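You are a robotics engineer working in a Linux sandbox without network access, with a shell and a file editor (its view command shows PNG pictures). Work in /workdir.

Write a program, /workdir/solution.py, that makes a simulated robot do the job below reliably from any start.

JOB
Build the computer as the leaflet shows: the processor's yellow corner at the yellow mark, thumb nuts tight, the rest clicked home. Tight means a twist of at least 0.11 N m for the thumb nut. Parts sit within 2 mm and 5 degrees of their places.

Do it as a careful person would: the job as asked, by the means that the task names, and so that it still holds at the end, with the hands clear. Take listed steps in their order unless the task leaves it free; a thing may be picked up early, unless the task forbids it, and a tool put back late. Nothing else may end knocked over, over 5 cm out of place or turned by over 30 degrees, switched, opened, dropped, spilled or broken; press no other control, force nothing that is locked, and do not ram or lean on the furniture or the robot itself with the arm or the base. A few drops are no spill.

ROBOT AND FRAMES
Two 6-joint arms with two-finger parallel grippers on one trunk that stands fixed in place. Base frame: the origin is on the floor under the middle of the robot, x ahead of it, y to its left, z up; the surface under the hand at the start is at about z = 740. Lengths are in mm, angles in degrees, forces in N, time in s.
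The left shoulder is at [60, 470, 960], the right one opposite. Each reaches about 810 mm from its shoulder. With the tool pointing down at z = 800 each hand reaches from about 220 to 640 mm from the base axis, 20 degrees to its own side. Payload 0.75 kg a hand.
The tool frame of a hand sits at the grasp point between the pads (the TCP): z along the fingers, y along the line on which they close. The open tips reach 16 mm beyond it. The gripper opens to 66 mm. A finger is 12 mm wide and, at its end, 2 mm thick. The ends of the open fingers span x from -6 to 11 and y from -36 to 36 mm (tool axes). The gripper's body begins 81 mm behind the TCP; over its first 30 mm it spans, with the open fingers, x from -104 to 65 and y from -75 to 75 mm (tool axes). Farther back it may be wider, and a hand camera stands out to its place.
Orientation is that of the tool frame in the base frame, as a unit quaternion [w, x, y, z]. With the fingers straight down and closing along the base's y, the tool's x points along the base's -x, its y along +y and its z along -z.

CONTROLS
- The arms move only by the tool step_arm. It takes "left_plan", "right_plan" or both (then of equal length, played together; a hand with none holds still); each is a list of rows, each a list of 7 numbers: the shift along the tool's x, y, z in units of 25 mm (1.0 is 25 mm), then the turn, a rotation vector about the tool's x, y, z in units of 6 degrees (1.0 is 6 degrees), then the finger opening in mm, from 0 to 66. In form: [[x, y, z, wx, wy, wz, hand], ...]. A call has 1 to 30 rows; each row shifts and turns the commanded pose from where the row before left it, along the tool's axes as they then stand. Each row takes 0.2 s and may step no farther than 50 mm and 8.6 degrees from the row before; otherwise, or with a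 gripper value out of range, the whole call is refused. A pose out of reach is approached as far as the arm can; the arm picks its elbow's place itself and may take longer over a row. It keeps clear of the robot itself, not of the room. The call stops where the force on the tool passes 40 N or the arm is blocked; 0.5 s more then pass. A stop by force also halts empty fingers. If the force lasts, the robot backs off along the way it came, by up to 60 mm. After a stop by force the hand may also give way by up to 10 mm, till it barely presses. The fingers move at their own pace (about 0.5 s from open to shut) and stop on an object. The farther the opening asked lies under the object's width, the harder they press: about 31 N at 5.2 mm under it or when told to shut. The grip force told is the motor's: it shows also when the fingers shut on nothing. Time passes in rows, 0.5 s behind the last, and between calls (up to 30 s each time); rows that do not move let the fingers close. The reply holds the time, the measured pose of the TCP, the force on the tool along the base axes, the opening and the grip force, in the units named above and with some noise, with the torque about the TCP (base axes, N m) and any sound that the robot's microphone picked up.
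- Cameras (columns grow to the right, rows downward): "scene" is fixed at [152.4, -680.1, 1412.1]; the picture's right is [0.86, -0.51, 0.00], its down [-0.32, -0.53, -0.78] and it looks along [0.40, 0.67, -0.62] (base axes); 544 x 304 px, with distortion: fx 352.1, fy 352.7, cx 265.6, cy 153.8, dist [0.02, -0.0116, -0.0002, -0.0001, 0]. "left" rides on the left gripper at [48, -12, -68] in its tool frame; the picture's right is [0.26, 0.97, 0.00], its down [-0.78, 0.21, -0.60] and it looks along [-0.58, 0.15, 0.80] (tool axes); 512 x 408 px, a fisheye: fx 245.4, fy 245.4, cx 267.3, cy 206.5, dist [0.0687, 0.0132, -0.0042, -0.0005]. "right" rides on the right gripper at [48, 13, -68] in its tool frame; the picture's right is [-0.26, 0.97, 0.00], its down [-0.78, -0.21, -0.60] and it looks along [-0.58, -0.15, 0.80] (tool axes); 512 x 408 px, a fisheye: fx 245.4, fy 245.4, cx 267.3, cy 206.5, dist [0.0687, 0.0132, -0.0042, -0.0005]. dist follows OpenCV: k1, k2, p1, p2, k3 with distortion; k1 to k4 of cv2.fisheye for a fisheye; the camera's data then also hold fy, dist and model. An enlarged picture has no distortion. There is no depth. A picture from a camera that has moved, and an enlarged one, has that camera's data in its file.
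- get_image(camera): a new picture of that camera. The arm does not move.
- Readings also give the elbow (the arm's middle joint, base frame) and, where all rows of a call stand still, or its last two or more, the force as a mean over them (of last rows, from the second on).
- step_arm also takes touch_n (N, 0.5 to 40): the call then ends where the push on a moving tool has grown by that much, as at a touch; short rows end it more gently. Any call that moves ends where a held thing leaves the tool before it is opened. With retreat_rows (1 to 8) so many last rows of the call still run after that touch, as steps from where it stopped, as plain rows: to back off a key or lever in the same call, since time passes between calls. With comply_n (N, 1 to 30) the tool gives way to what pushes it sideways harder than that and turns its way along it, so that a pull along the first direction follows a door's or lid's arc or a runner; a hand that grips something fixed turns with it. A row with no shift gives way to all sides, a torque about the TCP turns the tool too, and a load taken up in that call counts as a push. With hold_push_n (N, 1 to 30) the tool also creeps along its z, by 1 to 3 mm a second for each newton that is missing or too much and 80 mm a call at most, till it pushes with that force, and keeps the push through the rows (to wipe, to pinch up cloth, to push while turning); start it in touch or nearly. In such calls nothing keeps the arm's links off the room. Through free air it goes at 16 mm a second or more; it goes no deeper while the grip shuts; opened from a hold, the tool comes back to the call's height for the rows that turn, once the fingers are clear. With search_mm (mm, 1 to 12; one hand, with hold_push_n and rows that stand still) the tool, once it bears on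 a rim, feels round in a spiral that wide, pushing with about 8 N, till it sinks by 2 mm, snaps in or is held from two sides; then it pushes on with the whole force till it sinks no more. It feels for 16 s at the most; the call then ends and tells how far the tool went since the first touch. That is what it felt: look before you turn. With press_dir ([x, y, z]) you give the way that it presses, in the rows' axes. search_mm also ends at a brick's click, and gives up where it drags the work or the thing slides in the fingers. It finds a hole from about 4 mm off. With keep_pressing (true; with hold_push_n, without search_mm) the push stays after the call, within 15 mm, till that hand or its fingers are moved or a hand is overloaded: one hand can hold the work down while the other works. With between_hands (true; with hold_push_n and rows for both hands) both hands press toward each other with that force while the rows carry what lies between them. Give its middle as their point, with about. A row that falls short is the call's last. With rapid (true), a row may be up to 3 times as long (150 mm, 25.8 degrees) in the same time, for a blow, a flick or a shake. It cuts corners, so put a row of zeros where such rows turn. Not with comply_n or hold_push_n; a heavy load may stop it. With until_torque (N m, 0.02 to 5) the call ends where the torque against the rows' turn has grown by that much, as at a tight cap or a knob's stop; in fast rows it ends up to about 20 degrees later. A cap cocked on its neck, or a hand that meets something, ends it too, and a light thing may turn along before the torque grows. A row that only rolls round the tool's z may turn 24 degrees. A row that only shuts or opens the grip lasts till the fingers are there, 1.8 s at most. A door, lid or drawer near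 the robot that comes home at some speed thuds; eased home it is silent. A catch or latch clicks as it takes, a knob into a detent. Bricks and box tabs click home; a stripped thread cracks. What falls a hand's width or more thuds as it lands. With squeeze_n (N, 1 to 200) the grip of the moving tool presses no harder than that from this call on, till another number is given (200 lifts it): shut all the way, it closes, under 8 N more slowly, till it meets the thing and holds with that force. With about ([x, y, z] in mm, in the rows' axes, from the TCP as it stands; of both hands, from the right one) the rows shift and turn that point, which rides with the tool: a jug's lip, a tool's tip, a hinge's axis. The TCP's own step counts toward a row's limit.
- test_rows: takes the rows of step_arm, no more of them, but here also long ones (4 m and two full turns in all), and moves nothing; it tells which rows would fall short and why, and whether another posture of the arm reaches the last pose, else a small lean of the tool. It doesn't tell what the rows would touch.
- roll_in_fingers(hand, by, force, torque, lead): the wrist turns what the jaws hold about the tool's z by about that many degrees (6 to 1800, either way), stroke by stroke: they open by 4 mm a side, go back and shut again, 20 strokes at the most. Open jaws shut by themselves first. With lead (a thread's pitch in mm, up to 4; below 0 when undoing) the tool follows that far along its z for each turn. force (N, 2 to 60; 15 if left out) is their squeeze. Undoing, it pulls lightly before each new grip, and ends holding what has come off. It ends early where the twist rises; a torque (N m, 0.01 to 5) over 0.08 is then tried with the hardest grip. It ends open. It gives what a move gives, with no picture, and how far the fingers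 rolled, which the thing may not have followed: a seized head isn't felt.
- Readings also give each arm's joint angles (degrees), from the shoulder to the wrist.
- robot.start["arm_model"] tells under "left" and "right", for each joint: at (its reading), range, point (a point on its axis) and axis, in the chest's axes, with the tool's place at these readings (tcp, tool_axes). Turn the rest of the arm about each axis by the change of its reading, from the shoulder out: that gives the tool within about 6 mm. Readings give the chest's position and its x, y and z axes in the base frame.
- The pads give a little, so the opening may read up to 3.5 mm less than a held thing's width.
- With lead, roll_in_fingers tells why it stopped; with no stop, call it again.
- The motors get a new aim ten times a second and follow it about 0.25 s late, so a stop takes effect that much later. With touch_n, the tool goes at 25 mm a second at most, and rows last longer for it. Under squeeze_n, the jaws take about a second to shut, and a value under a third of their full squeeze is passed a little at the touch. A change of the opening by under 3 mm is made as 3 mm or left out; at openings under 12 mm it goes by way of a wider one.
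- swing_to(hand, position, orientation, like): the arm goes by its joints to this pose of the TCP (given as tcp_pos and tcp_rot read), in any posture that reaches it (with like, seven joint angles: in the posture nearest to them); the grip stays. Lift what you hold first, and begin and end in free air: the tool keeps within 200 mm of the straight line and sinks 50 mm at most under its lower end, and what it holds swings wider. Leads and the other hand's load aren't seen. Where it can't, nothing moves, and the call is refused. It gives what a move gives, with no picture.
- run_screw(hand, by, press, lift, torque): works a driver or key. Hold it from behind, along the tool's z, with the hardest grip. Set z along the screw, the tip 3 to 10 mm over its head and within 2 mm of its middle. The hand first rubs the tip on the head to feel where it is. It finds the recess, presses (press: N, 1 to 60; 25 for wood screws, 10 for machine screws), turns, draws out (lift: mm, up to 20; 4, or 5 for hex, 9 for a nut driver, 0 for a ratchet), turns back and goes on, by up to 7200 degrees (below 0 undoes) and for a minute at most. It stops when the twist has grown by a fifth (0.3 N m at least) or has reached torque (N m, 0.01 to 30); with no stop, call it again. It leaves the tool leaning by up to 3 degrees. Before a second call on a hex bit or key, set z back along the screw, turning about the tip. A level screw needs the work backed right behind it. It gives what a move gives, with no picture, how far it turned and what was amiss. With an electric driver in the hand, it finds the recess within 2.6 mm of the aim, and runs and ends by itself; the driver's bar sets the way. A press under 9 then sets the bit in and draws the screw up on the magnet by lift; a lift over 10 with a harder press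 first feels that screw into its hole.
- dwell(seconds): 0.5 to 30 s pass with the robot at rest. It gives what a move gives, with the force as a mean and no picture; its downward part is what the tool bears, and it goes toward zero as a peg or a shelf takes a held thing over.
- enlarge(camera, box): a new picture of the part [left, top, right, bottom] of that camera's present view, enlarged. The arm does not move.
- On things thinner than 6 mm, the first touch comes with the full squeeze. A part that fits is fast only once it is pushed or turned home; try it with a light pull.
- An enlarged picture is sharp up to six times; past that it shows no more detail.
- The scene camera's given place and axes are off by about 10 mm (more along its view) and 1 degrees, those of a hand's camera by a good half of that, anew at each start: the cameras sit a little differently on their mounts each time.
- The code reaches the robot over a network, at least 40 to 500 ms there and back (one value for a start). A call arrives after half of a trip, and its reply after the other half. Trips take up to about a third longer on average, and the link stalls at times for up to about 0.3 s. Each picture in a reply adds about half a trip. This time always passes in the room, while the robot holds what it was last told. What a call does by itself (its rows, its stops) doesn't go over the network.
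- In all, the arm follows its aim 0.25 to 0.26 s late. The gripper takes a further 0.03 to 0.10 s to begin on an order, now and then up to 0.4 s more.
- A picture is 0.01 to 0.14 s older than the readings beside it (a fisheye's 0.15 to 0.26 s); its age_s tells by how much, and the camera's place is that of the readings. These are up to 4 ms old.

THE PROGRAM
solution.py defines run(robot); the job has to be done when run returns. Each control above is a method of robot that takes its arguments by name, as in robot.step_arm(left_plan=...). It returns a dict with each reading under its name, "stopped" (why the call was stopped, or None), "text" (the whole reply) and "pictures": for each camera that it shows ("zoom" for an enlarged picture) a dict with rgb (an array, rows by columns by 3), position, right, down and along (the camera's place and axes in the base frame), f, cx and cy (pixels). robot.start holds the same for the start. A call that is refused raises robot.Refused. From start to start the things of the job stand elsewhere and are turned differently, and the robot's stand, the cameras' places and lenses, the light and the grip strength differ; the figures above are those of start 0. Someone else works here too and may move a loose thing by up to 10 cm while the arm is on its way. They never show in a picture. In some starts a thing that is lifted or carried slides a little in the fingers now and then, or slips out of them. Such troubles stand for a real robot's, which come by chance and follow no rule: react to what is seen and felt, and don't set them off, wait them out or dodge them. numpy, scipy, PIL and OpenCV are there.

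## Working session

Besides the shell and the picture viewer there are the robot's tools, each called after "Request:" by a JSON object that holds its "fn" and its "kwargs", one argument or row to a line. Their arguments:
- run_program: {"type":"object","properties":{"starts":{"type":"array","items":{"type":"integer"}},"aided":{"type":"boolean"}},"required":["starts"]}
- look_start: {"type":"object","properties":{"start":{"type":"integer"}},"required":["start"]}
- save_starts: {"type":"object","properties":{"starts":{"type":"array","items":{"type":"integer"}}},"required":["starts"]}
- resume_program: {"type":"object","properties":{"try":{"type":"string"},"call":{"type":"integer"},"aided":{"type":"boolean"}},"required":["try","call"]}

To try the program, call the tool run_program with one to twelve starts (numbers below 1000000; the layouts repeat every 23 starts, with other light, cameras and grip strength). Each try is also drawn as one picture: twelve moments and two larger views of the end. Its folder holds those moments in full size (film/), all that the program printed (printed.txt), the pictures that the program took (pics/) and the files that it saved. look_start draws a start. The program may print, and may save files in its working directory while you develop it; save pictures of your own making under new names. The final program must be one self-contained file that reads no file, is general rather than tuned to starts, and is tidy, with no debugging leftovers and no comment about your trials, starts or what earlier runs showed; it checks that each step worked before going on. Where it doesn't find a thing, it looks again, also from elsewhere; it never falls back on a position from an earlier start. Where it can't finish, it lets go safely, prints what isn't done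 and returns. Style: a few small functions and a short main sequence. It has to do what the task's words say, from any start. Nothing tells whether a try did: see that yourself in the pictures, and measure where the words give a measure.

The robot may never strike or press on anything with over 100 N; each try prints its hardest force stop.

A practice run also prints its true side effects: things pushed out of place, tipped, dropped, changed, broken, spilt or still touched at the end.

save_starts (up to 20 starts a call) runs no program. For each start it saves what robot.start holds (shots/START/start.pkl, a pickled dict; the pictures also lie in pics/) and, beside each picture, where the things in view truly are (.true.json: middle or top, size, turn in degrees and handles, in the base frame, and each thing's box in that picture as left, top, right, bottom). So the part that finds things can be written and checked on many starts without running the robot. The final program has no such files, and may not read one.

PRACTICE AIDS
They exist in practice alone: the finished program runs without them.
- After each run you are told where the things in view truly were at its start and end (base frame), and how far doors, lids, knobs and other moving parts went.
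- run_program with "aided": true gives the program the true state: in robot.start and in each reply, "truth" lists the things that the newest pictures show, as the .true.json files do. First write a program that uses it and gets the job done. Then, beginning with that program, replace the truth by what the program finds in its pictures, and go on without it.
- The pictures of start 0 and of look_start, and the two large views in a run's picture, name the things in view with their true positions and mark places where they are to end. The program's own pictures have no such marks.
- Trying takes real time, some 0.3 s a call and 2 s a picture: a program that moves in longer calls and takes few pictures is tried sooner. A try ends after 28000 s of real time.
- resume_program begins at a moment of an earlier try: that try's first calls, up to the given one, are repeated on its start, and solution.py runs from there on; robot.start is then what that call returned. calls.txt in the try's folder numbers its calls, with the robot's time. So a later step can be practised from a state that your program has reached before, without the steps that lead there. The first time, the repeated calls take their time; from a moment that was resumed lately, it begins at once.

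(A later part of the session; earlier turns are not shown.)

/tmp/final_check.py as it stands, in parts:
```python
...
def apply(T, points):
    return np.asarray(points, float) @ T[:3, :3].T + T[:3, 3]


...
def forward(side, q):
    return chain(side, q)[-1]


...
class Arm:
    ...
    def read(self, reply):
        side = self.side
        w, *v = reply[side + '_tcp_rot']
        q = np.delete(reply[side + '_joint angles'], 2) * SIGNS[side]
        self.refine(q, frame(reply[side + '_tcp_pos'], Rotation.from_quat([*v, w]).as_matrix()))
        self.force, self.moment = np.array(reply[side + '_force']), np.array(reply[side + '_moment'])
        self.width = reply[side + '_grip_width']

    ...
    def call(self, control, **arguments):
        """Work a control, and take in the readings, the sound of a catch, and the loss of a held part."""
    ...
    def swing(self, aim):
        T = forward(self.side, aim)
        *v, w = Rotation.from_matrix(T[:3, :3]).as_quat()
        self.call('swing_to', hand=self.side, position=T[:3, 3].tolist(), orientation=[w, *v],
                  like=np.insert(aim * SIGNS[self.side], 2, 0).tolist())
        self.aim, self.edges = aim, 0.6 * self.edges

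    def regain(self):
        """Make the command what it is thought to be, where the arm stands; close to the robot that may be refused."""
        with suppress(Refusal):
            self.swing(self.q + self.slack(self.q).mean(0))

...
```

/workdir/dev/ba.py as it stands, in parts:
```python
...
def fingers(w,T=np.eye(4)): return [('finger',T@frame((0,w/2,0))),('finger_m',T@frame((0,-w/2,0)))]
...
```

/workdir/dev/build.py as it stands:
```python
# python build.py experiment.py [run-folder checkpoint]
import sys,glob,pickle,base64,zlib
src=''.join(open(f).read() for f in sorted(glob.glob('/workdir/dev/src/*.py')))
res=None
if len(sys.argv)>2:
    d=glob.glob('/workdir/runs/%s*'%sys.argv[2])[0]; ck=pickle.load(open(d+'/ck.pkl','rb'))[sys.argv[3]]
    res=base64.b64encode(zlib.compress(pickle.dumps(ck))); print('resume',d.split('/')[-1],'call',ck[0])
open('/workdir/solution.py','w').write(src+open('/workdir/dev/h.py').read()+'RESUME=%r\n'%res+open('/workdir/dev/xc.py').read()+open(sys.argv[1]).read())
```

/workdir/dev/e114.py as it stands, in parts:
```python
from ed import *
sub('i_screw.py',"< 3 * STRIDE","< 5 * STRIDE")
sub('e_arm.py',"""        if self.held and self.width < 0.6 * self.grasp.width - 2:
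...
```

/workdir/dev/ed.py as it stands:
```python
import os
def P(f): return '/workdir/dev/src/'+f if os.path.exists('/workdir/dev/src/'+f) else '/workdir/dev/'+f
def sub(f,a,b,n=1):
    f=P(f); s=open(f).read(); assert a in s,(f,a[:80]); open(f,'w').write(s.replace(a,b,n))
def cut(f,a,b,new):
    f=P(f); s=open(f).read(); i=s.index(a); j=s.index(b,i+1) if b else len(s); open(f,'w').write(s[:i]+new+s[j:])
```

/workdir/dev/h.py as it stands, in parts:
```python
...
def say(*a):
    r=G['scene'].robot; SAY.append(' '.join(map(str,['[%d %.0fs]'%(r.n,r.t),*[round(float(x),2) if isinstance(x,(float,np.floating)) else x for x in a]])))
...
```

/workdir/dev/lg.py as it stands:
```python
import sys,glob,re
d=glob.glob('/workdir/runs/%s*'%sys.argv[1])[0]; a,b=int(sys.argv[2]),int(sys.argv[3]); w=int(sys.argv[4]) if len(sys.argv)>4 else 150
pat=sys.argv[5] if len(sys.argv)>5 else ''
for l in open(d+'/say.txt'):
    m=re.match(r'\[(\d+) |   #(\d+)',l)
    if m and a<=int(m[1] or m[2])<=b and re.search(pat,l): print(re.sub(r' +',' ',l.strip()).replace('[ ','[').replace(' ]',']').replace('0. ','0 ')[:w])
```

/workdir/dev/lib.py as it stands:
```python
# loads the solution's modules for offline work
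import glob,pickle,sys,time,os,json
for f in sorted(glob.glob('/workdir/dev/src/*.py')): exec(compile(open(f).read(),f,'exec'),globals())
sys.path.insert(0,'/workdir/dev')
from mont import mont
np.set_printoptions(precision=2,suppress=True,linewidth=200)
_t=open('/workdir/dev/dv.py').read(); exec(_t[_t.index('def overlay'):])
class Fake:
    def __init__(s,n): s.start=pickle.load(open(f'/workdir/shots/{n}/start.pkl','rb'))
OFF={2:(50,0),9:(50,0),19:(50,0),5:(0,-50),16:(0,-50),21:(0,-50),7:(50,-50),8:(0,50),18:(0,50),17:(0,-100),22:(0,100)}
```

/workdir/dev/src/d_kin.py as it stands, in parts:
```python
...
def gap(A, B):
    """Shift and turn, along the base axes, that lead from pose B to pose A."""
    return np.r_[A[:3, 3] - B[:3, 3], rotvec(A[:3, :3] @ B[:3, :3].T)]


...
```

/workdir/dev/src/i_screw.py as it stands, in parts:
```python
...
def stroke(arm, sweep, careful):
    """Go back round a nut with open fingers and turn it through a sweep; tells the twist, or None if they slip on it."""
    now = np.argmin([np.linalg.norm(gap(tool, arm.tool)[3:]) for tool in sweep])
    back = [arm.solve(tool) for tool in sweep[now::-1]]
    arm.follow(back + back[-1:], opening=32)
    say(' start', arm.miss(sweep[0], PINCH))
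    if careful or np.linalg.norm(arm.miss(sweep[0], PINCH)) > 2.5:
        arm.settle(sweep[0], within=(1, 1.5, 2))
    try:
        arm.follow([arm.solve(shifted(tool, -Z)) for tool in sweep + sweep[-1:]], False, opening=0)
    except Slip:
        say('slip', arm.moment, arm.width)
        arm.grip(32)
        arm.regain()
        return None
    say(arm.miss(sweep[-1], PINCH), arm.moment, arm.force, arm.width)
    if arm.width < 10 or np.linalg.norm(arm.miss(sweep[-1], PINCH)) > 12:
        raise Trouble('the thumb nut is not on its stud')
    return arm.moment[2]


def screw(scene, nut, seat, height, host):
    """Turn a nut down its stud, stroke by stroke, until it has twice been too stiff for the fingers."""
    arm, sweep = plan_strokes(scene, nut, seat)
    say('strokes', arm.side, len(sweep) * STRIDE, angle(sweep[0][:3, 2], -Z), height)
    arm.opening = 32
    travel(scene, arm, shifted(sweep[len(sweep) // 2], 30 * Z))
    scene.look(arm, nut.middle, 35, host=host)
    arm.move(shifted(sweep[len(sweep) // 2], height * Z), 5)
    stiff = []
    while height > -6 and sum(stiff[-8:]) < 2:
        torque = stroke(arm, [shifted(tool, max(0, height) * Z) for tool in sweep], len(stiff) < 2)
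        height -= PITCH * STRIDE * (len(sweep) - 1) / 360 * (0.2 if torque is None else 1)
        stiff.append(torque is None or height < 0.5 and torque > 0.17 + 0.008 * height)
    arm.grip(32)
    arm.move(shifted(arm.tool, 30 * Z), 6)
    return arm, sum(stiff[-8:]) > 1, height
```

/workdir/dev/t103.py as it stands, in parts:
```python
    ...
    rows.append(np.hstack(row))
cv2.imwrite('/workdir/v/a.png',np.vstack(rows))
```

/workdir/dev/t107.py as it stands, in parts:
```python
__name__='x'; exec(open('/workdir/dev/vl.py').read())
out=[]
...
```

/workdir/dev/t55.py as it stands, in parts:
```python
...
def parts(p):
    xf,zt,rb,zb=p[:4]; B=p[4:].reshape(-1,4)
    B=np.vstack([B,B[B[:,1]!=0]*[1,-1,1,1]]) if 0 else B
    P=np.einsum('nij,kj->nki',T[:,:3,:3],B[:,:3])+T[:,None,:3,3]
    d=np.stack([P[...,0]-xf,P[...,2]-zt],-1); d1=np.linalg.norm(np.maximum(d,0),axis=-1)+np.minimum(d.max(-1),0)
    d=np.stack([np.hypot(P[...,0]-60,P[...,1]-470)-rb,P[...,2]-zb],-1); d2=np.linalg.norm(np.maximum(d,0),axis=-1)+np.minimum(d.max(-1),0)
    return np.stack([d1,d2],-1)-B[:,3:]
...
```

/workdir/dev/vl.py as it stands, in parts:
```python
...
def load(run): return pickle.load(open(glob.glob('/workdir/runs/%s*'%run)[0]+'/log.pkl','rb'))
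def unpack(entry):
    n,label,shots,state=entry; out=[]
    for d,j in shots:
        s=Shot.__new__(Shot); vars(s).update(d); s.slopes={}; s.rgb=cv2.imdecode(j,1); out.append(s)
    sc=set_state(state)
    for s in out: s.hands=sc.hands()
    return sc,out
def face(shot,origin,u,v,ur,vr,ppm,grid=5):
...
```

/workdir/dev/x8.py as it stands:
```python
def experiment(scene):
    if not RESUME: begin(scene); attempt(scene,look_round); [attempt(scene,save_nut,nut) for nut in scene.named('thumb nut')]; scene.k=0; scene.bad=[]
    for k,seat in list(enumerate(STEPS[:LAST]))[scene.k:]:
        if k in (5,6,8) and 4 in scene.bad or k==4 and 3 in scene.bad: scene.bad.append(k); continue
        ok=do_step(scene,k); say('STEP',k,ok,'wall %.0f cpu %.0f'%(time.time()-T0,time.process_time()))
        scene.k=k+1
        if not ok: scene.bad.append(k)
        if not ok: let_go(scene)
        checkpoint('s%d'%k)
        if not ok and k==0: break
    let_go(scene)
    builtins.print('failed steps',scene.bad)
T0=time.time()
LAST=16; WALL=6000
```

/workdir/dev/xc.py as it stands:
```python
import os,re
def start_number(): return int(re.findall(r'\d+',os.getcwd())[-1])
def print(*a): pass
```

Request:
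{"fn": "run_program", "kwargs": {
  "starts": [428],
  "aided": true
}}

```text
start 428: the program ran to its end; ended at 434 s after 87 calls; force stops 0; side effects: none; picture: runs/057_start428/film.png
truly, at the start (base frame, mm): green motherboard middle [550.0, 270.0, 775.0], turned -90.0 degrees; processor middle [385.0, 190.0, 760.0], turned -90.0 degrees; copper cooler middle [360.0, 367.0, 766.0], turned 175.0 degrees; thumb nut middle [309.0, 158.0, 752.0], turned 179.0 degrees; thumb nut middle [380.0, 63.0, 769.0], turned -90.0 degrees; thumb nut middle [306.0, 43.0, 748.0], turned -176.0 degrees; thumb nut middle [380.0, -41.0, 769.0], turned -90.0 degrees; cooler fan middle [380.0, -110.0, 755.0], turned -90.0 degrees; purple heat sink middle [311.0, -243.0, 751.0], turned 89.0 degrees; memory stick middle [590.0, -215.0, 768.0], turned -90.0 degrees; memory stick middle [590.0, -260.0, 768.0], turned -90.0 degrees; graphics card middle [480.0, -337.0, 787.0], turned -90.0 degrees; sound card middle [415.0, -341.0, 780.0], turned -90.0 degrees; teal drive middle [610.0, -320.0, 798.0], turned -90.0 degrees; teal drive middle [610.0, -380.0, 798.0], turned -90.0 degrees; green power button middle [360.0, -310.0, 761.0], turned -90.0 degrees
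truly, at the end (base frame, mm): green motherboard middle [550.0, 270.0, 775.0], turned -90.0 degrees; processor middle [385.0, 190.0, 760.0], turned -90.0 degrees; copper cooler middle [360.0, 367.0, 766.0], turned 175.0 degrees; thumb nut middle [309.0, 158.0, 752.0], turned 179.0 degrees; thumb nut middle [380.0, 63.0, 769.0], turned -90.0 degrees; thumb nut middle [306.0, 43.0, 748.0], turned -176.0 degrees; thumb nut middle [380.0, -41.0, 769.0], turned -90.0 degrees; cooler fan middle [380.0, -110.0, 755.0], turned -90.0 degrees; purple heat sink middle [311.0, -243.0, 751.0], turned 89.0 degrees; memory stick middle [590.0, -215.0, 768.0], turned -90.0 degrees; memory stick middle [590.0, -260.0, 768.0], turned -90.0 degrees; graphics card middle [480.0, -337.0, 787.0], turned -90.0 degrees; sound card middle [415.0, -341.0, 780.0], turned -90.0 degrees; teal drive middle [610.0, -320.0, 798.0], turned -90.0 degrees; teal drive middle [610.0, -380.0, 798.0], turned -90.0 degrees; green power button middle [360.0, -310.0, 761.0], turned -90.0 degrees
 0.2] [-0.1 -0.1 -0.  -0.  -0.1 -0. ]
left 4 [-0.7 -1.7  0.9] [ 0.1 -0.4  1.3] [-0.1 -0.1 -0.  -0.  -0.1 -0.1]
left 5 [-0.3 -1.6  0.1] [-1.6  0.   0.6] [-0.1  0.1 -0.3 -0.   0.1 -0.1]
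left 6 [-1.4 -0.5 -0.2] [-1.8 -0.6  0.7] [-0.1  0.1 -0.4 -0.   0.2 -0.1]
left 7 [-1.5 -0.4  0.5] [-0.8 -1.5  0.6] [-0.2 -0.  -0.2 -0.1  0.1 -0.1]
left 8 [-0.8  0.5  1.5] [-0.4 -2.4  0.1] [-0.2 -0.1 -0.2 -0.1  0.2 -0.1]
left 9 [-0.7 -1.9  0.2] [-1.5 -1.9  0.2] [-0.2 -0.  -0.3 -0.1  0.2 -0.2]
left 10 [-0.7 -0.3  1.4] [-1.1 -2.  -0. ] [-0.2 -0.1 -0.2 -0.1  0.2 -0.2]
left 11 [-0.3 -1.8 -0.2] [-2.3 -2.8 -0.1] [-0.2 -0.1 -0.2 -0.1  0.2 -0.2]
resync [ 0.01 -0.07  0.13 -0.   -0.09  0.08]
left 0 [ 1.  -0.7  0.4] [ 0.5  1.3 -0.1] [-0.   0.  -0.1 -0.  -0.  -0.1]
left 1 [-0.3 -0.4 -0. ] [0.9 0.5 0. ] [-0.  -0.   0.  -0.1 -0.2 -0.1]
left 2 [ 0.6 -1.   0.8] [-0.2  1.5  0.2] [-0.   0.  -0.1 -0.  -0.1 -0.2]
left 3 [-0.8 -0.6  0.4] [0.1 0.2 0.3] [-0.  -0.   0.  -0.  -0.1 -0.2]
left 4 [ 0.   0.4 -0.4] [-0.4  0.6 -0.6] [-0.  -0.1  0.1 -0.  -0.2 -0.2]
left 5 [-0.2 -0.3  0.6] [ 0.2  1.3 -0.9] [-0.  -0.1  0.1 -0.  -0.2 -0.2]
left 6 [-1.4 -0.8 -0.5] [-0.5 -0.7  0.3] [-0.  -0.1  0.3 -0.  -0.3 -0.3]
left 7 [ 0.7 -0.2  0.4] [0.  1.2 0.1] [-0.  -0.1  0.1 -0.  -0.2 -0.3]
left 8 [-0.3  0.5 -0.3] [-0.2  0.7 -1.3] [-0.  -0.1  0.1 -0.1 -0.1 -0.3]
left 9 [-0.8 -0.6 -0.7] [ 0.2  0.4 -0.5] [-0.1 -0.1  0.2 -0.  -0.2 -0.3]
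left 10 [ 0.1 -0.2 -0.4] [ 0.8  0.2 -0.8] [-0.1 -0.   0.1 -0.  -0.2 -0.3]
left 11 [-0.2 -0.4 -0.7] [-0.4  0.9 -1.2] [-0.1 -0.1  0.2 -0.1 -0.3 -0.4]
resync [ 0.01  0.1  -0.17  0.06  0.03 -0.01]
right 0 [-0.8  1.4 -0.3] [ 0.2 -0.7 -0.5] [ 0.   0.  -0.  -0.  -0.   0.1]
right 1 [0.1 0.4 0.6] [ 0.7  0.1 -0.5] [ 0.   0.  -0.  -0.  -0.   0.1]
right 2 [-0.4  0.5 -1.3] [ 0.4 -0.4 -0.1] [ 0.1  0.   0.  -0.  -0.1  0.1]
right 3 [ 0.1  0.2 -0.3] [ 1.2 -0.  -1. ] [ 0.   0.1 -0.1 -0.   0.   0. ]
right 4 [ 0.1 -0.1 -0.4] [ 0.5 -0.3 -0.6] [ 0.   0.1 -0.2 -0.1  0.1  0.1]
right 5 [-0.4  0.1 -1.1] [ 0.2 -0.4 -0. ] [ 0.   0.2 -0.3 -0.1  0.2  0.1]
right 6 [ 0.  -0.8  0. ] [ 0.1  0.6 -0.6] [ 0.   0.2 -0.3 -0.1  0.2  0.1]
right 7 [ 0.7 -0.6  0.2] [-0.9 -0.2 -1. ] [ 0.   0.2 -0.3 -0.1  0.2  0.1]
right 8 [-0.1  0.5 -0.4] [-0.2  0.2 -2. ] [ 0.   0.2 -0.4 -0.1  0.3  0.2]
right 9 [0.1 0.3 0.2] [0.6 0.2 1.6] [ 0.   0.3 -0.4 -0.2  0.4  0.2]
right 10 [0.2 0.8 0.7] [-0.2  1.3  1.7] [ 0.   0.3 -0.4 -0.3  0.4  0.3]
right 11 [1.1 0.5 1.6] [0.8 1.5 1.2] [ 0.   0.4 -0.4 -0.3  0.4  0.3]
resync [ 0.04  0.76 -1.15 -0.12  0.26  0.22]
```

```bash
cd /workdir/dev; cat > x17.py <<'EOF'
def experiment(scene):
    arm=scene.arms[1]; r=scene.robot
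    for row in ([0.004,0,0,0,0,0,66],[0,0,0,0,0,0.004,66],[0.0004,0,0,0,0,0,66]):
        arm.regain(); before=forward('right',arm.q)
        for k in range(12): arm.call('step_arm',right_plan=[row]*30)
        builtins.print(row,gap(forward('right',arm.q),before))
    arm.regain(); aim=arm.aim
    for name,rows in (('shift',[[1.2345678,0,0,0,0,0,66]]+[[-1.2345678/5,0,0,0,0,0,66]]*5),):
        q=arm.q
        for k in range(12): arm.call('step_arm',right_plan=rows*5)
        q1=arm.q; arm.swing(aim); builtins.print(name,gap(forward('right',q1),forward('right',q)),gap(forward('right',arm.q),forward('right',q)))
T0=time.time()
LAST=16; WALL=1500
EOF
python build.py x17.py
```

```text
(no output)
```

Request:
{"fn": "run_program", "kwargs": {
  "starts": [428],
  "aided": true
}}

```text
start 428: the program ran to its end; ended at 339 s after 53 calls; force stops 0; side effects: none; picture: runs/058_start428/film.png
truly, at the start (base frame, mm): green motherboard middle [550.0, 270.0, 775.0], turned -90.0 degrees; processor middle [385.0, 190.0, 760.0], turned -90.0 degrees; copper cooler middle [360.0, 367.0, 766.0], turned 175.0 degrees; thumb nut middle [309.0, 158.0, 752.0], turned 179.0 degrees; thumb nut middle [380.0, 63.0, 769.0], turned -90.0 degrees; thumb nut middle [306.0, 43.0, 748.0], turned -176.0 degrees; thumb nut middle [380.0, -41.0, 769.0], turned -90.0 degrees; cooler fan middle [380.0, -110.0, 755.0], turned -90.0 degrees; purple heat sink middle [311.0, -243.0, 751.0], turned 89.0 degrees; memory stick middle [590.0, -215.0, 768.0], turned -90.0 degrees; memory stick middle [590.0, -260.0, 768.0], turned -90.0 degrees; graphics card middle [480.0, -337.0, 787.0], turned -90.0 degrees; sound card middle [415.0, -341.0, 780.0], turned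 -90.0 degrees; teal drive middle [610.0, -320.0, 798.0], turned -90.0 degrees; teal drive middle [610.0, -380.0, 798.0], turned -90.0 degrees; green power button middle [360.0, -310.0, 761.0], turned -90.0 degrees
truly, at the end (base frame, mm): green motherboard middle [550.0, 270.0, 775.0], turned -90.0 degrees; processor middle [385.0, 190.0, 760.0], turned -90.0 degrees; copper cooler middle [360.0, 367.0, 766.0], turned 175.0 degrees; thumb nut middle [309.0, 158.0, 752.0], turned 179.0 degrees; thumb nut middle [380.0, 63.0, 769.0], turned -90.0 degrees; thumb nut middle [306.0, 43.0, 748.0], turned -176.0 degrees; thumb nut middle [380.0, -41.0, 769.0], turned -90.0 degrees; cooler fan middle [380.0, -110.0, 755.0], turned -90.0 degrees; purple heat sink middle [311.0, -243.0, 751.0], turned 89.0 degrees; memory stick middle [590.0, -215.0, 768.0], turned -90.0 degrees; memory stick middle [590.0, -260.0, 768.0], turned -90.0 degrees; graphics card middle [480.0, -337.0, 787.0], turned -90.0 degrees; sound card middle [415.0, -341.0, 780.0], turned -90.0 degrees; teal drive middle [610.0, -320.0, 798.0], turned -90.0 degrees; teal drive middle [610.0, -380.0, 798.0], turned -90.0 degrees; green power button middle [360.0, -310.0, 761.0], turned -90.0 degrees
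[0.004, 0, 0, 0, 0, 0, 66] [-33.29   0.6   -1.5   -0.3    0.24   0.02]
[0, 0, 0, 0, 0, 0.004, 66] [-0.19 -0.08  0.61 -0.1  -0.07 -6.84]
[0.0004, 0, 0, 0, 0, 0, 66] [ 0.09  0.01  1.1   0.13 -0.12 -0.07]
shift [ 2.53 -1.31 -0.2   0.01  0.04  0.09] [ 2.54 -0.18 -0.28 -0.02  0.05  0.03]
```

```bash
cd /workdir/dev; python - <<'EOF'
from ed import *
sub('i_screw.py',"""opening=32)
    say(' start'""","""opening=32)
    arm.regain()
    say(' start'""")
sub('i_screw.py',"until it has twice been too stiff for the fingers.","until it has twice been too stiff for the fingers, and two strokes more.")
sub('i_screw.py',"while height > -6 and sum(stiff[-8:]) < 2:","while height > -6 and sum(stiff[-10:-2]) < 2:")
sub('i_screw.py',"sum(stiff[-8:]) > 1","sum(stiff[-10:]) > 1")
EOF
sed -n 25,64p src/i_screw.py; cat src/f_search.py
```

```text
def stroke(arm, sweep, careful):
    """Go back round a nut with open fingers and turn it through a sweep; tells the twist, or None if they slip on it."""
    now = np.argmin([np.linalg.norm(gap(tool, arm.tool)[3:]) for tool in sweep])
    back = [arm.solve(tool) for tool in sweep[now::-1]]
    arm.follow(back + back[-1:], opening=32)
    arm.regain()
    say(' start', arm.miss(sweep[0], PINCH))
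    if careful or np.linalg.norm(arm.miss(sweep[0], PINCH)) > 2.5:
        arm.settle(sweep[0], within=(1, 1.5, 2))
    try:
        arm.follow([arm.solve(shifted(tool, -Z)) for tool in sweep + sweep[-1:]], False, opening=0)
    except Slip:
        say('slip', arm.moment, arm.width)
        arm.grip(32)
        arm.regain()
        return None
    say(arm.miss(sweep[-1], PINCH), arm.moment, arm.force, arm.width)
    if arm.width < 10 or np.linalg.norm(arm.miss(sweep[-1], PINCH)) > 12:
        raise Trouble('the thumb nut is not on its stud')
    return arm.moment[2]


def screw(scene, nut, seat, height, host):
    """Turn a nut down its stud, stroke by stroke, until it has twice been too stiff for the fingers, and two strokes more."""
    arm, sweep = plan_strokes(scene, nut, seat)
    say('strokes', arm.side, len(sweep) * STRIDE, angle(sweep[0][:3, 2], -Z), height)
    arm.opening = 32
    travel(scene, arm, shifted(sweep[len(sweep) // 2], 30 * Z))
    scene.look(arm, nut.middle, 35, host=host)
    arm.move(shifted(sweep[len(sweep) // 2], height * Z), 5)
    stiff = []
    while height > -6 and sum(stiff[-10:-2]) < 2:
        torque = stroke(arm, [shifted(tool, max(0, height) * Z) for tool in sweep], len(stiff) < 2)
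        height -= PITCH * STRIDE * (len(sweep) - 1) / 360 * (0.2 if torque is None else 1)
        stiff.append(torque is None or height < 0.5 and torque > 0.17 + 0.008 * height)
    arm.grip(32)
    arm.move(shifted(arm.tool, 30 * Z), 6)
    return arm, sum(stiff[-10:]) > 1, height


# ---------------------------------------------------------------- finding loose parts by their colours

RESTS = rot(np.array([0 * X, 0 * X, 90 * X, -90 * X, 90 * Y, -90 * Y, 180 * X]))
TUMBLES, GROUND = Rotation.create_group('O').as_matrix(), Shape(BENCH.solids[:2])
CELL, CORNER, TABLE = 3, np.array([-222, -450]), np.array([(-214, -414), (176, 414)])
ABSENT = -0.15


def likeness(seen, meant):
    """How much tones look like those that are meant, from 0 to 1; hue matters most, then its depth, least the shade."""
    shade = (seen - meant).mean(-1, keepdims=True)
    off, tint = seen - meant - shade, meant - meant.mean(-1, keepdims=True)
    depth, along = np.linalg.norm(tint, axis=-1), (off * unit(tint)).sum(-1)
    across = (off ** 2).sum(-1) - along ** 2
    return np.nan_to_num(np.exp(-(along / (0.16 + 0.4 * depth)) ** 2 - across / (0.16 + 0.2 * depth) ** 2 - shade[..., 0] ** 2))


class Evidence:
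    """How much more each spot of a shot looks like each colour of a kind of part than like the known things."""

    def __init__(self, shot, kind, things):
        self.shot, self.kind, self.step = shot, kind, 3
        rgb = cv2.blur(shot.rgb, (3, 3))[1::3, 1::3].astype(np.float32)
        pixels = np.dstack(np.indices(rgb.shape[:2])[::-1]) * 3.0 + 1
        depth, index, _, colour = cast(things + shot.hands, shot.pose[:3, 3], shot.rays(pixels.reshape(-1, 2)))
        self.depth, colour = np.where(shot.inside(pixels), depth.reshape(rgb.shape[:2]), 0), colour.reshape(rgb.shape)
        plain = (index.reshape(rgb.shape[:2]) < len(things)) & (colour.max(-1) > 60) & (self.depth > 0)
        tones = tone(rgb * (np.median(colour[plain] / (rgb[plain] + 1), axis=0) if plain.sum() > 300 else 1))
        colour[np.isnan(colour[..., 0])] = WOOD
        usual = np.max([likeness(tones, np.roll(tone(colour), d, (0, 1))) for d in ((0, 0), (0, 1), (1, 0), (0, -1), (-1, 0))], 0)
        like = np.array([likeness(tones, tone(c)) for c in kind.palette])
        self.maps = 0.7 * like + 0.3 * like.max(0) - np.maximum(usual, 0.3)

    def spots(self, points):
        """Row and column of some points, and whether they are in plain view."""
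        pixels = self.shot.project(points)
        column, row = np.moveaxis(np.clip(pixels // 3, 0, np.array(self.depth.shape[::-1]) - 1).astype(int), -1, 0)
        far = np.linalg.norm(points - self.shot.pose[:3, 3], axis=-1)
        return row, column, self.shot.inside(pixels) & (far < self.depth[row, column] + 8)

    def weigh(self, poses, detail=0):
        """For each pose: the evidence under the part's outline, and that outline's area, as shares of its surface.

        With more `detail`, up to 1, its small patches of colour count as much as the large ones.
        """
        points, normals, colours = self.kind.dots
        shares = np.bincount(colours)[colours] ** -float(detail)
        eyes = np.einsum('nji,nj->ni', poses[:, :3, :3], self.shot.pose[:3, 3] - poses[:, :3, 3])
        facing = np.maximum((unit(eyes[:, None] - points) * normals).sum(-1), 0) * shares / shares.sum()
        row, column, seen = self.spots(points @ poses[:, :3, :3].swapaxes(1, 2) + poses[:, None, :3, 3])
        return np.array([(facing * seen * self.maps[colours, row, column]).sum(1), (facing * seen).sum(1)])


def presence(views, pose, detail=0):
    """The mean evidence for a part at a pose: clearly above zero if it is there."""
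    evidence, area = sum((view.weigh(pose[None], detail)[:, 0] for view in views), np.zeros(2))
    return evidence / (area + 0.03)


def relief(things):
    """The height of the known things over a grid."""
    grid = np.moveaxis(np.indices((140, 301)), 0, -1) * CELL + CORNER
    eye = np.array([0, 0, 9000.0])
    rays = unit(np.c_[grid.reshape(-1, 2), np.zeros(grid.size // 2)] - eye)
    height = np.nan_to_num(eye[2] + rays[:, 2] * cast(things, eye, rays)[0], neginf=-8)
    return np.dstack([grid, height.reshape(grid.shape[:2])])


def rested(kind, ground, places, turns):
    """Poses with the part's middle over some places, let down till they touch; and how far each stands off the ground."""
    points = (kind.hull - kind.shape.middle) @ turns.swapaxes(1, 2)
    cells = np.clip(((points[..., :2] + places[:, None] - CORNER) / CELL).round(), 0, np.array(ground.shape[:2]) - 1).astype(int)
    above = points[..., 2] - ground[cells[..., 0], cells[..., 1], 2]
    poses = np.tile(np.eye(4), (len(turns), 1, 1))
    poses[:, :3, :3], poses[:, :3, 3] = turns, np.c_[places, -above.min(1)] - turns @ kind.shape.middle
    return poses, above.mean(1) - above.min(1)


def blobs(views, kind, ground):
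    """The places where the shots agree best that there is something of a part's colours."""
    total = np.zeros(ground.shape[:2], np.float32)
    for view, height in product(views, (0.5, 1)):
        row, column, seen = view.spots(ground + height * min(kind.shape.middle * 2 - 2 * kind.shape.low.min(0)) * Z)
        total += seen * np.maximum(view.maps.max(0)[row, column], -0.15)
    total = cv2.GaussianBlur(total, (0, 0), kind.shape.radius / 4 / CELL)
    total *= ((ground[..., :2] > TABLE[0]) & (ground[..., :2] < TABLE[1])).all(-1)
    peaks = (total == cv2.dilate(total, np.ones((9, 9)))) & (total > max(0.03, 0.3 * total.max()))
    return ground[peaks][np.argsort(-total[peaks])[:4], :2]


def search(views, kind, ground, place):
    """The resting pose near a place that explains the shots best."""
    rng, count = np.random.default_rng(0), 1500
    places = place + rng.normal(size=(count, 2)) * kind.shape.radius / 4
    turns = rot(rng.uniform(-1, 1, (count, 3)) ** [3, 3, 1] * [35, 35, 180]) @ RESTS[rng.integers(len(RESTS), size=count)]
    for size in (1, 1, 1, 0.6, 0.6, 0.4, 0.25, 0.15, 0):
        places = np.clip(places, *TABLE)
        poses, height = rested(kind, ground, places, turns)
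        evidence, area = sum(view.weigh(poses) for view in views)
        score = evidence - area.mean() * (0.012 * height - 0.01 * turns[:, 2, 2])
        best = np.argsort(-score)[:30 if size > 0.5 else 8]
        parents = np.r_[best, rng.choice(best, 300)]
        scatter = size * rng.normal(size=(len(parents), 5)) * (np.arange(len(parents)) >= len(best))[:, None]
        places, turns = places[parents] + 3 * scatter[:, :2], rot(scatter[:, 2:] * [7, 7, 10]) @ turns[parents]
    return score[best[0]], poses[best[0]]


def spot(scene, part, shots, anywhere=True):
    """Look for a part in some shots, first where it is thought to be; tells whether it shows."""
    things = [thing for thing in scene.things() if thing is not part]
    views = [Evidence(shot, part.kind, things) for shot in shots]
    say('spot', part.kind.name, part.seen and presence(views, part.pose))
    if part.seen and presence(views, part.pose) > ABSENT:
        return True
    part.sure = False
    if anywhere:
        ground = relief(things)
        found = [search(views, part.kind, ground, place) for place in blobs(views, part.kind, ground)]
        pose = max(found, key=lambda option: option[0])[1] if found else part.pose
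        if found and presence(views, pose) > 0.02:
            part.pose, part.seen = pose, True
            part.level()
            say('found', presence(views, pose), part.middle, part.pose[:3, 2])
            return True
    return False


def trace(scene, part, shots):
    """Lay a roughly placed part's edges onto the shots, and keep it above the ground."""
    for part.shape, spread in ((part.kind.outline, (4, 8)), (part.kind.shape, (1.2, 2.5))):
        fit = scene.fit(part, shots, np.repeat(np.multiply(spread, [1, min(1, 45 / part.shape.radius)]), 3), price=0.004)
        part.pose = fit.move @ part.pose if fit.good else part.pose
        part.pose = shifted(part.pose, max(0, -GROUND.distance(apply(part.pose, part.kind.hull)).min()) * Z)
    part.level()
    return fit


def try_poses(scene, part, shots, views, poses):
    """Trace a part in its present pose and in the likeliest of some others, and keep the one that fits best.

    A long part that has left the fingers is unlikely to have turned end for end.
    """
    kind, options, scores = part.kind, [part.pose], []
    for pose in poses[np.argsort(-sum(view.weigh(poses) for view in views)[0])]:
        if len(options) < 6 and all(np.abs(kind.alike(pose) - known)[:, :3, :3].max((1, 2)).min() > 0.5 for known in options[1:]):
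            options.append(pose)
    for k, part.pose in enumerate(options):
        score = trace(scene, part, shots).score + presence(views, part.pose, 0.7)
        score += 0.04 * (kind.rest is None) * (part.pose * part.carried)[:3, :3].sum()
        scores.append(score + 0.02 * (k == 0) + 0.15 * (kind.rest is UPRIGHT and part.pose[2, 2] > 0.7))
        options[k] = part.pose
    say('reconsider', np.array(scores), np.array([pose[2, 2] for pose in options]))
    part.pose = options[np.argmax(scores)]


def reconsider(scene, part, shots):
    """Search close shots for how a part lies: on each of its sides, and then turned over in its place."""
    kind, things = part.kind, [thing for thing in scene.things() if thing is not part]
    views, ground, middle = [Evidence(shot, kind, things) for shot in shots], relief(things), kind.shape.middle
    _, found = search(views, kind, ground, part.middle[:2])
    places = np.tile(apply(found, middle)[:2], (len(TUMBLES), 1))
    try_poses(scene, part, shots, views, rested(kind, ground, places, found[:3, :3] @ TUMBLES)[0])
    size = np.ptp(kind.hull, axis=0)
    flips = [frame(middle - R @ middle, R) for R in TUMBLES if np.allclose(np.abs(R) @ size, size, atol=1)]
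    try_poses(scene, part, shots, views, part.pose @ flips)
```

```bash
cd /workdir/dev; for a in "415 571" "416 1104" "417 1493" "419 507" "419 1464" "422 1559" "424 1029"; do set -- $a; echo == $1; python lg.py 055_start$1 $(($2-2)) $(($2+14)) 150 '^(?!.*(locate|travel| try |build))' | head -8; done
```

```text
== 415
[571 1221s] pick look 0.04 [2.17 -2.49 0.02 0.04 -0.03 -0.4]
[571 1221s] TROUBLE the cooler is not where it was
== 416
[1104 2639s] pick look 0.04 [0.15 0.11 -0 0.01 0 1.11]
[1104 2639s] TROUBLE the fan is not where it was
== 417
[1493 3062s] pick look 0.21 [-4.36 0.3 -0.07 0.01 0.03 -3.79]
[1493 3062s] TROUBLE the graphics card is not where it was
[1507 3083s] spot graphics card 0.1
[1507 3083s] study 0.9 [-19.9 -317.24 40.04] [-0.01 -0.01 1.] -0.12
== 419
[507 1127s] pick look 0.16 [-3.25 -2.55 -0.32 0.1 -0.02 -1.04]
[507 1127s] TROUBLE the cooler is not where it was
== 419
[1464 2929s] pick look 0.24 [-4.07 -0.56 -0.26 0.28 -0.34 -3.62]
[1464 2929s] TROUBLE the graphics card is not where it was
[1478 2950s] spot graphics card 0.09
[1478 2950s] study 0.88 [-19.79 -317.16 39.84] [-0.01 -0.01 1.] -0.21
== 422
[1559 3475s] pick look 0.24 [-4.23 -0.28 -0.44 -0.08 0.19 -3.08]
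[1559 3475s] TROUBLE the graphics card is not where it was
[1573 3497s] spot graphics card 0.12
[1573 3497s] study 0.89 [-19.62 -317.43 39.65] [-0.01 -0.01 1.] -0.06
== 424
[1029 2312s] pick look 0.09 [1.92 -2.45 0.04 0.07 -0.03 2.13]
[1029 2312s] TROUBLE the fan is not where it was
[1043 2334s] spot fan -0.86
[1043 2334s] found 0.45 [-113.58 -139.57 7.98] [0 -0.01 1.]
[1043 2334s] study 0.94 [-112.76 -140.3 9.19] [0 0 1.] 91.33
```

```bash
cd /workdir/dev; cat > t108.py <<'EOF'
__name__='x'; exec(open('/workdir/dev/vl.py').read())
import re,sys
tiles=[]
for f in sorted(sum([glob.glob('/workdir/runs/%s*/say.txt'%p) for p in sys.argv[1:]],[])):
    calls=[int(m.group(1)) for l in open(f) if (m:=re.match(r'\[(\d+) \d+s\] DONE processor',l))]
    if not calls: continue
    L=load(f.split('/')[-2]); e=[e for e in L if e[1].startswith('inspect') and e[0]<=calls[-1]][-2]
    sc,shots=unpack(e); B=sc.parts[1].pose
    im=face(shots[-1],apply(B,[42,12,6]),B[:3,0],B[:3,1],(-40,32),(-32,40),3,grid=500)
    cv2.putText(im,f.split('/')[-2][-3:],(150,210),0,.6,(0,0,255),2); tiles.append(im)
while len(tiles)%6: tiles.append(0*tiles[0])
cv2.imwrite('/workdir/v/a.png',np.vstack([np.hstack(tiles[i:i+6]) for i in range(0,len(tiles),6)]))
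EOF
python t108.py 052 055
```

```text
(no output)
```

View /workdir/v/a.png

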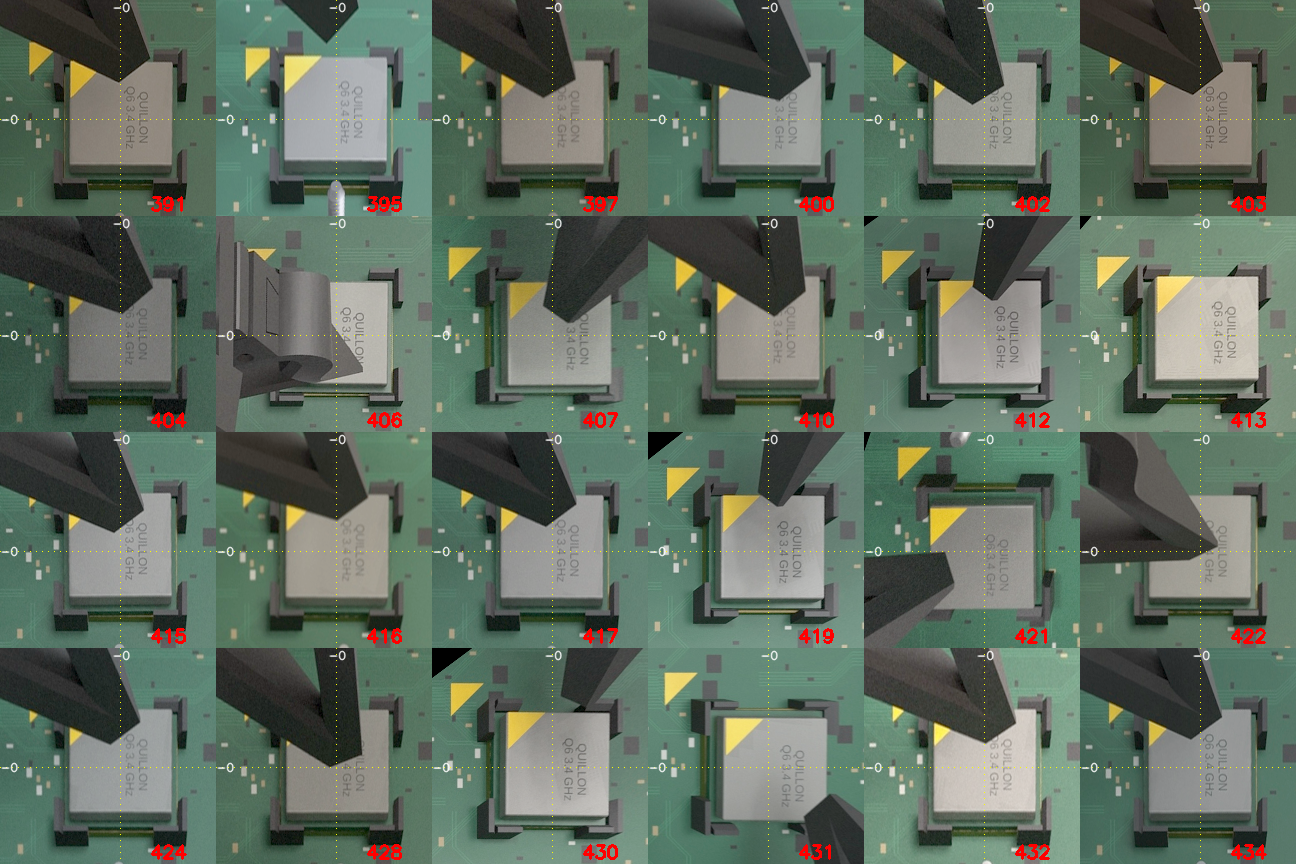

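```bash
cd /workdir/dev; cp -r src src_bak_059; python build.py x8.py
```

```text
(no output)
```

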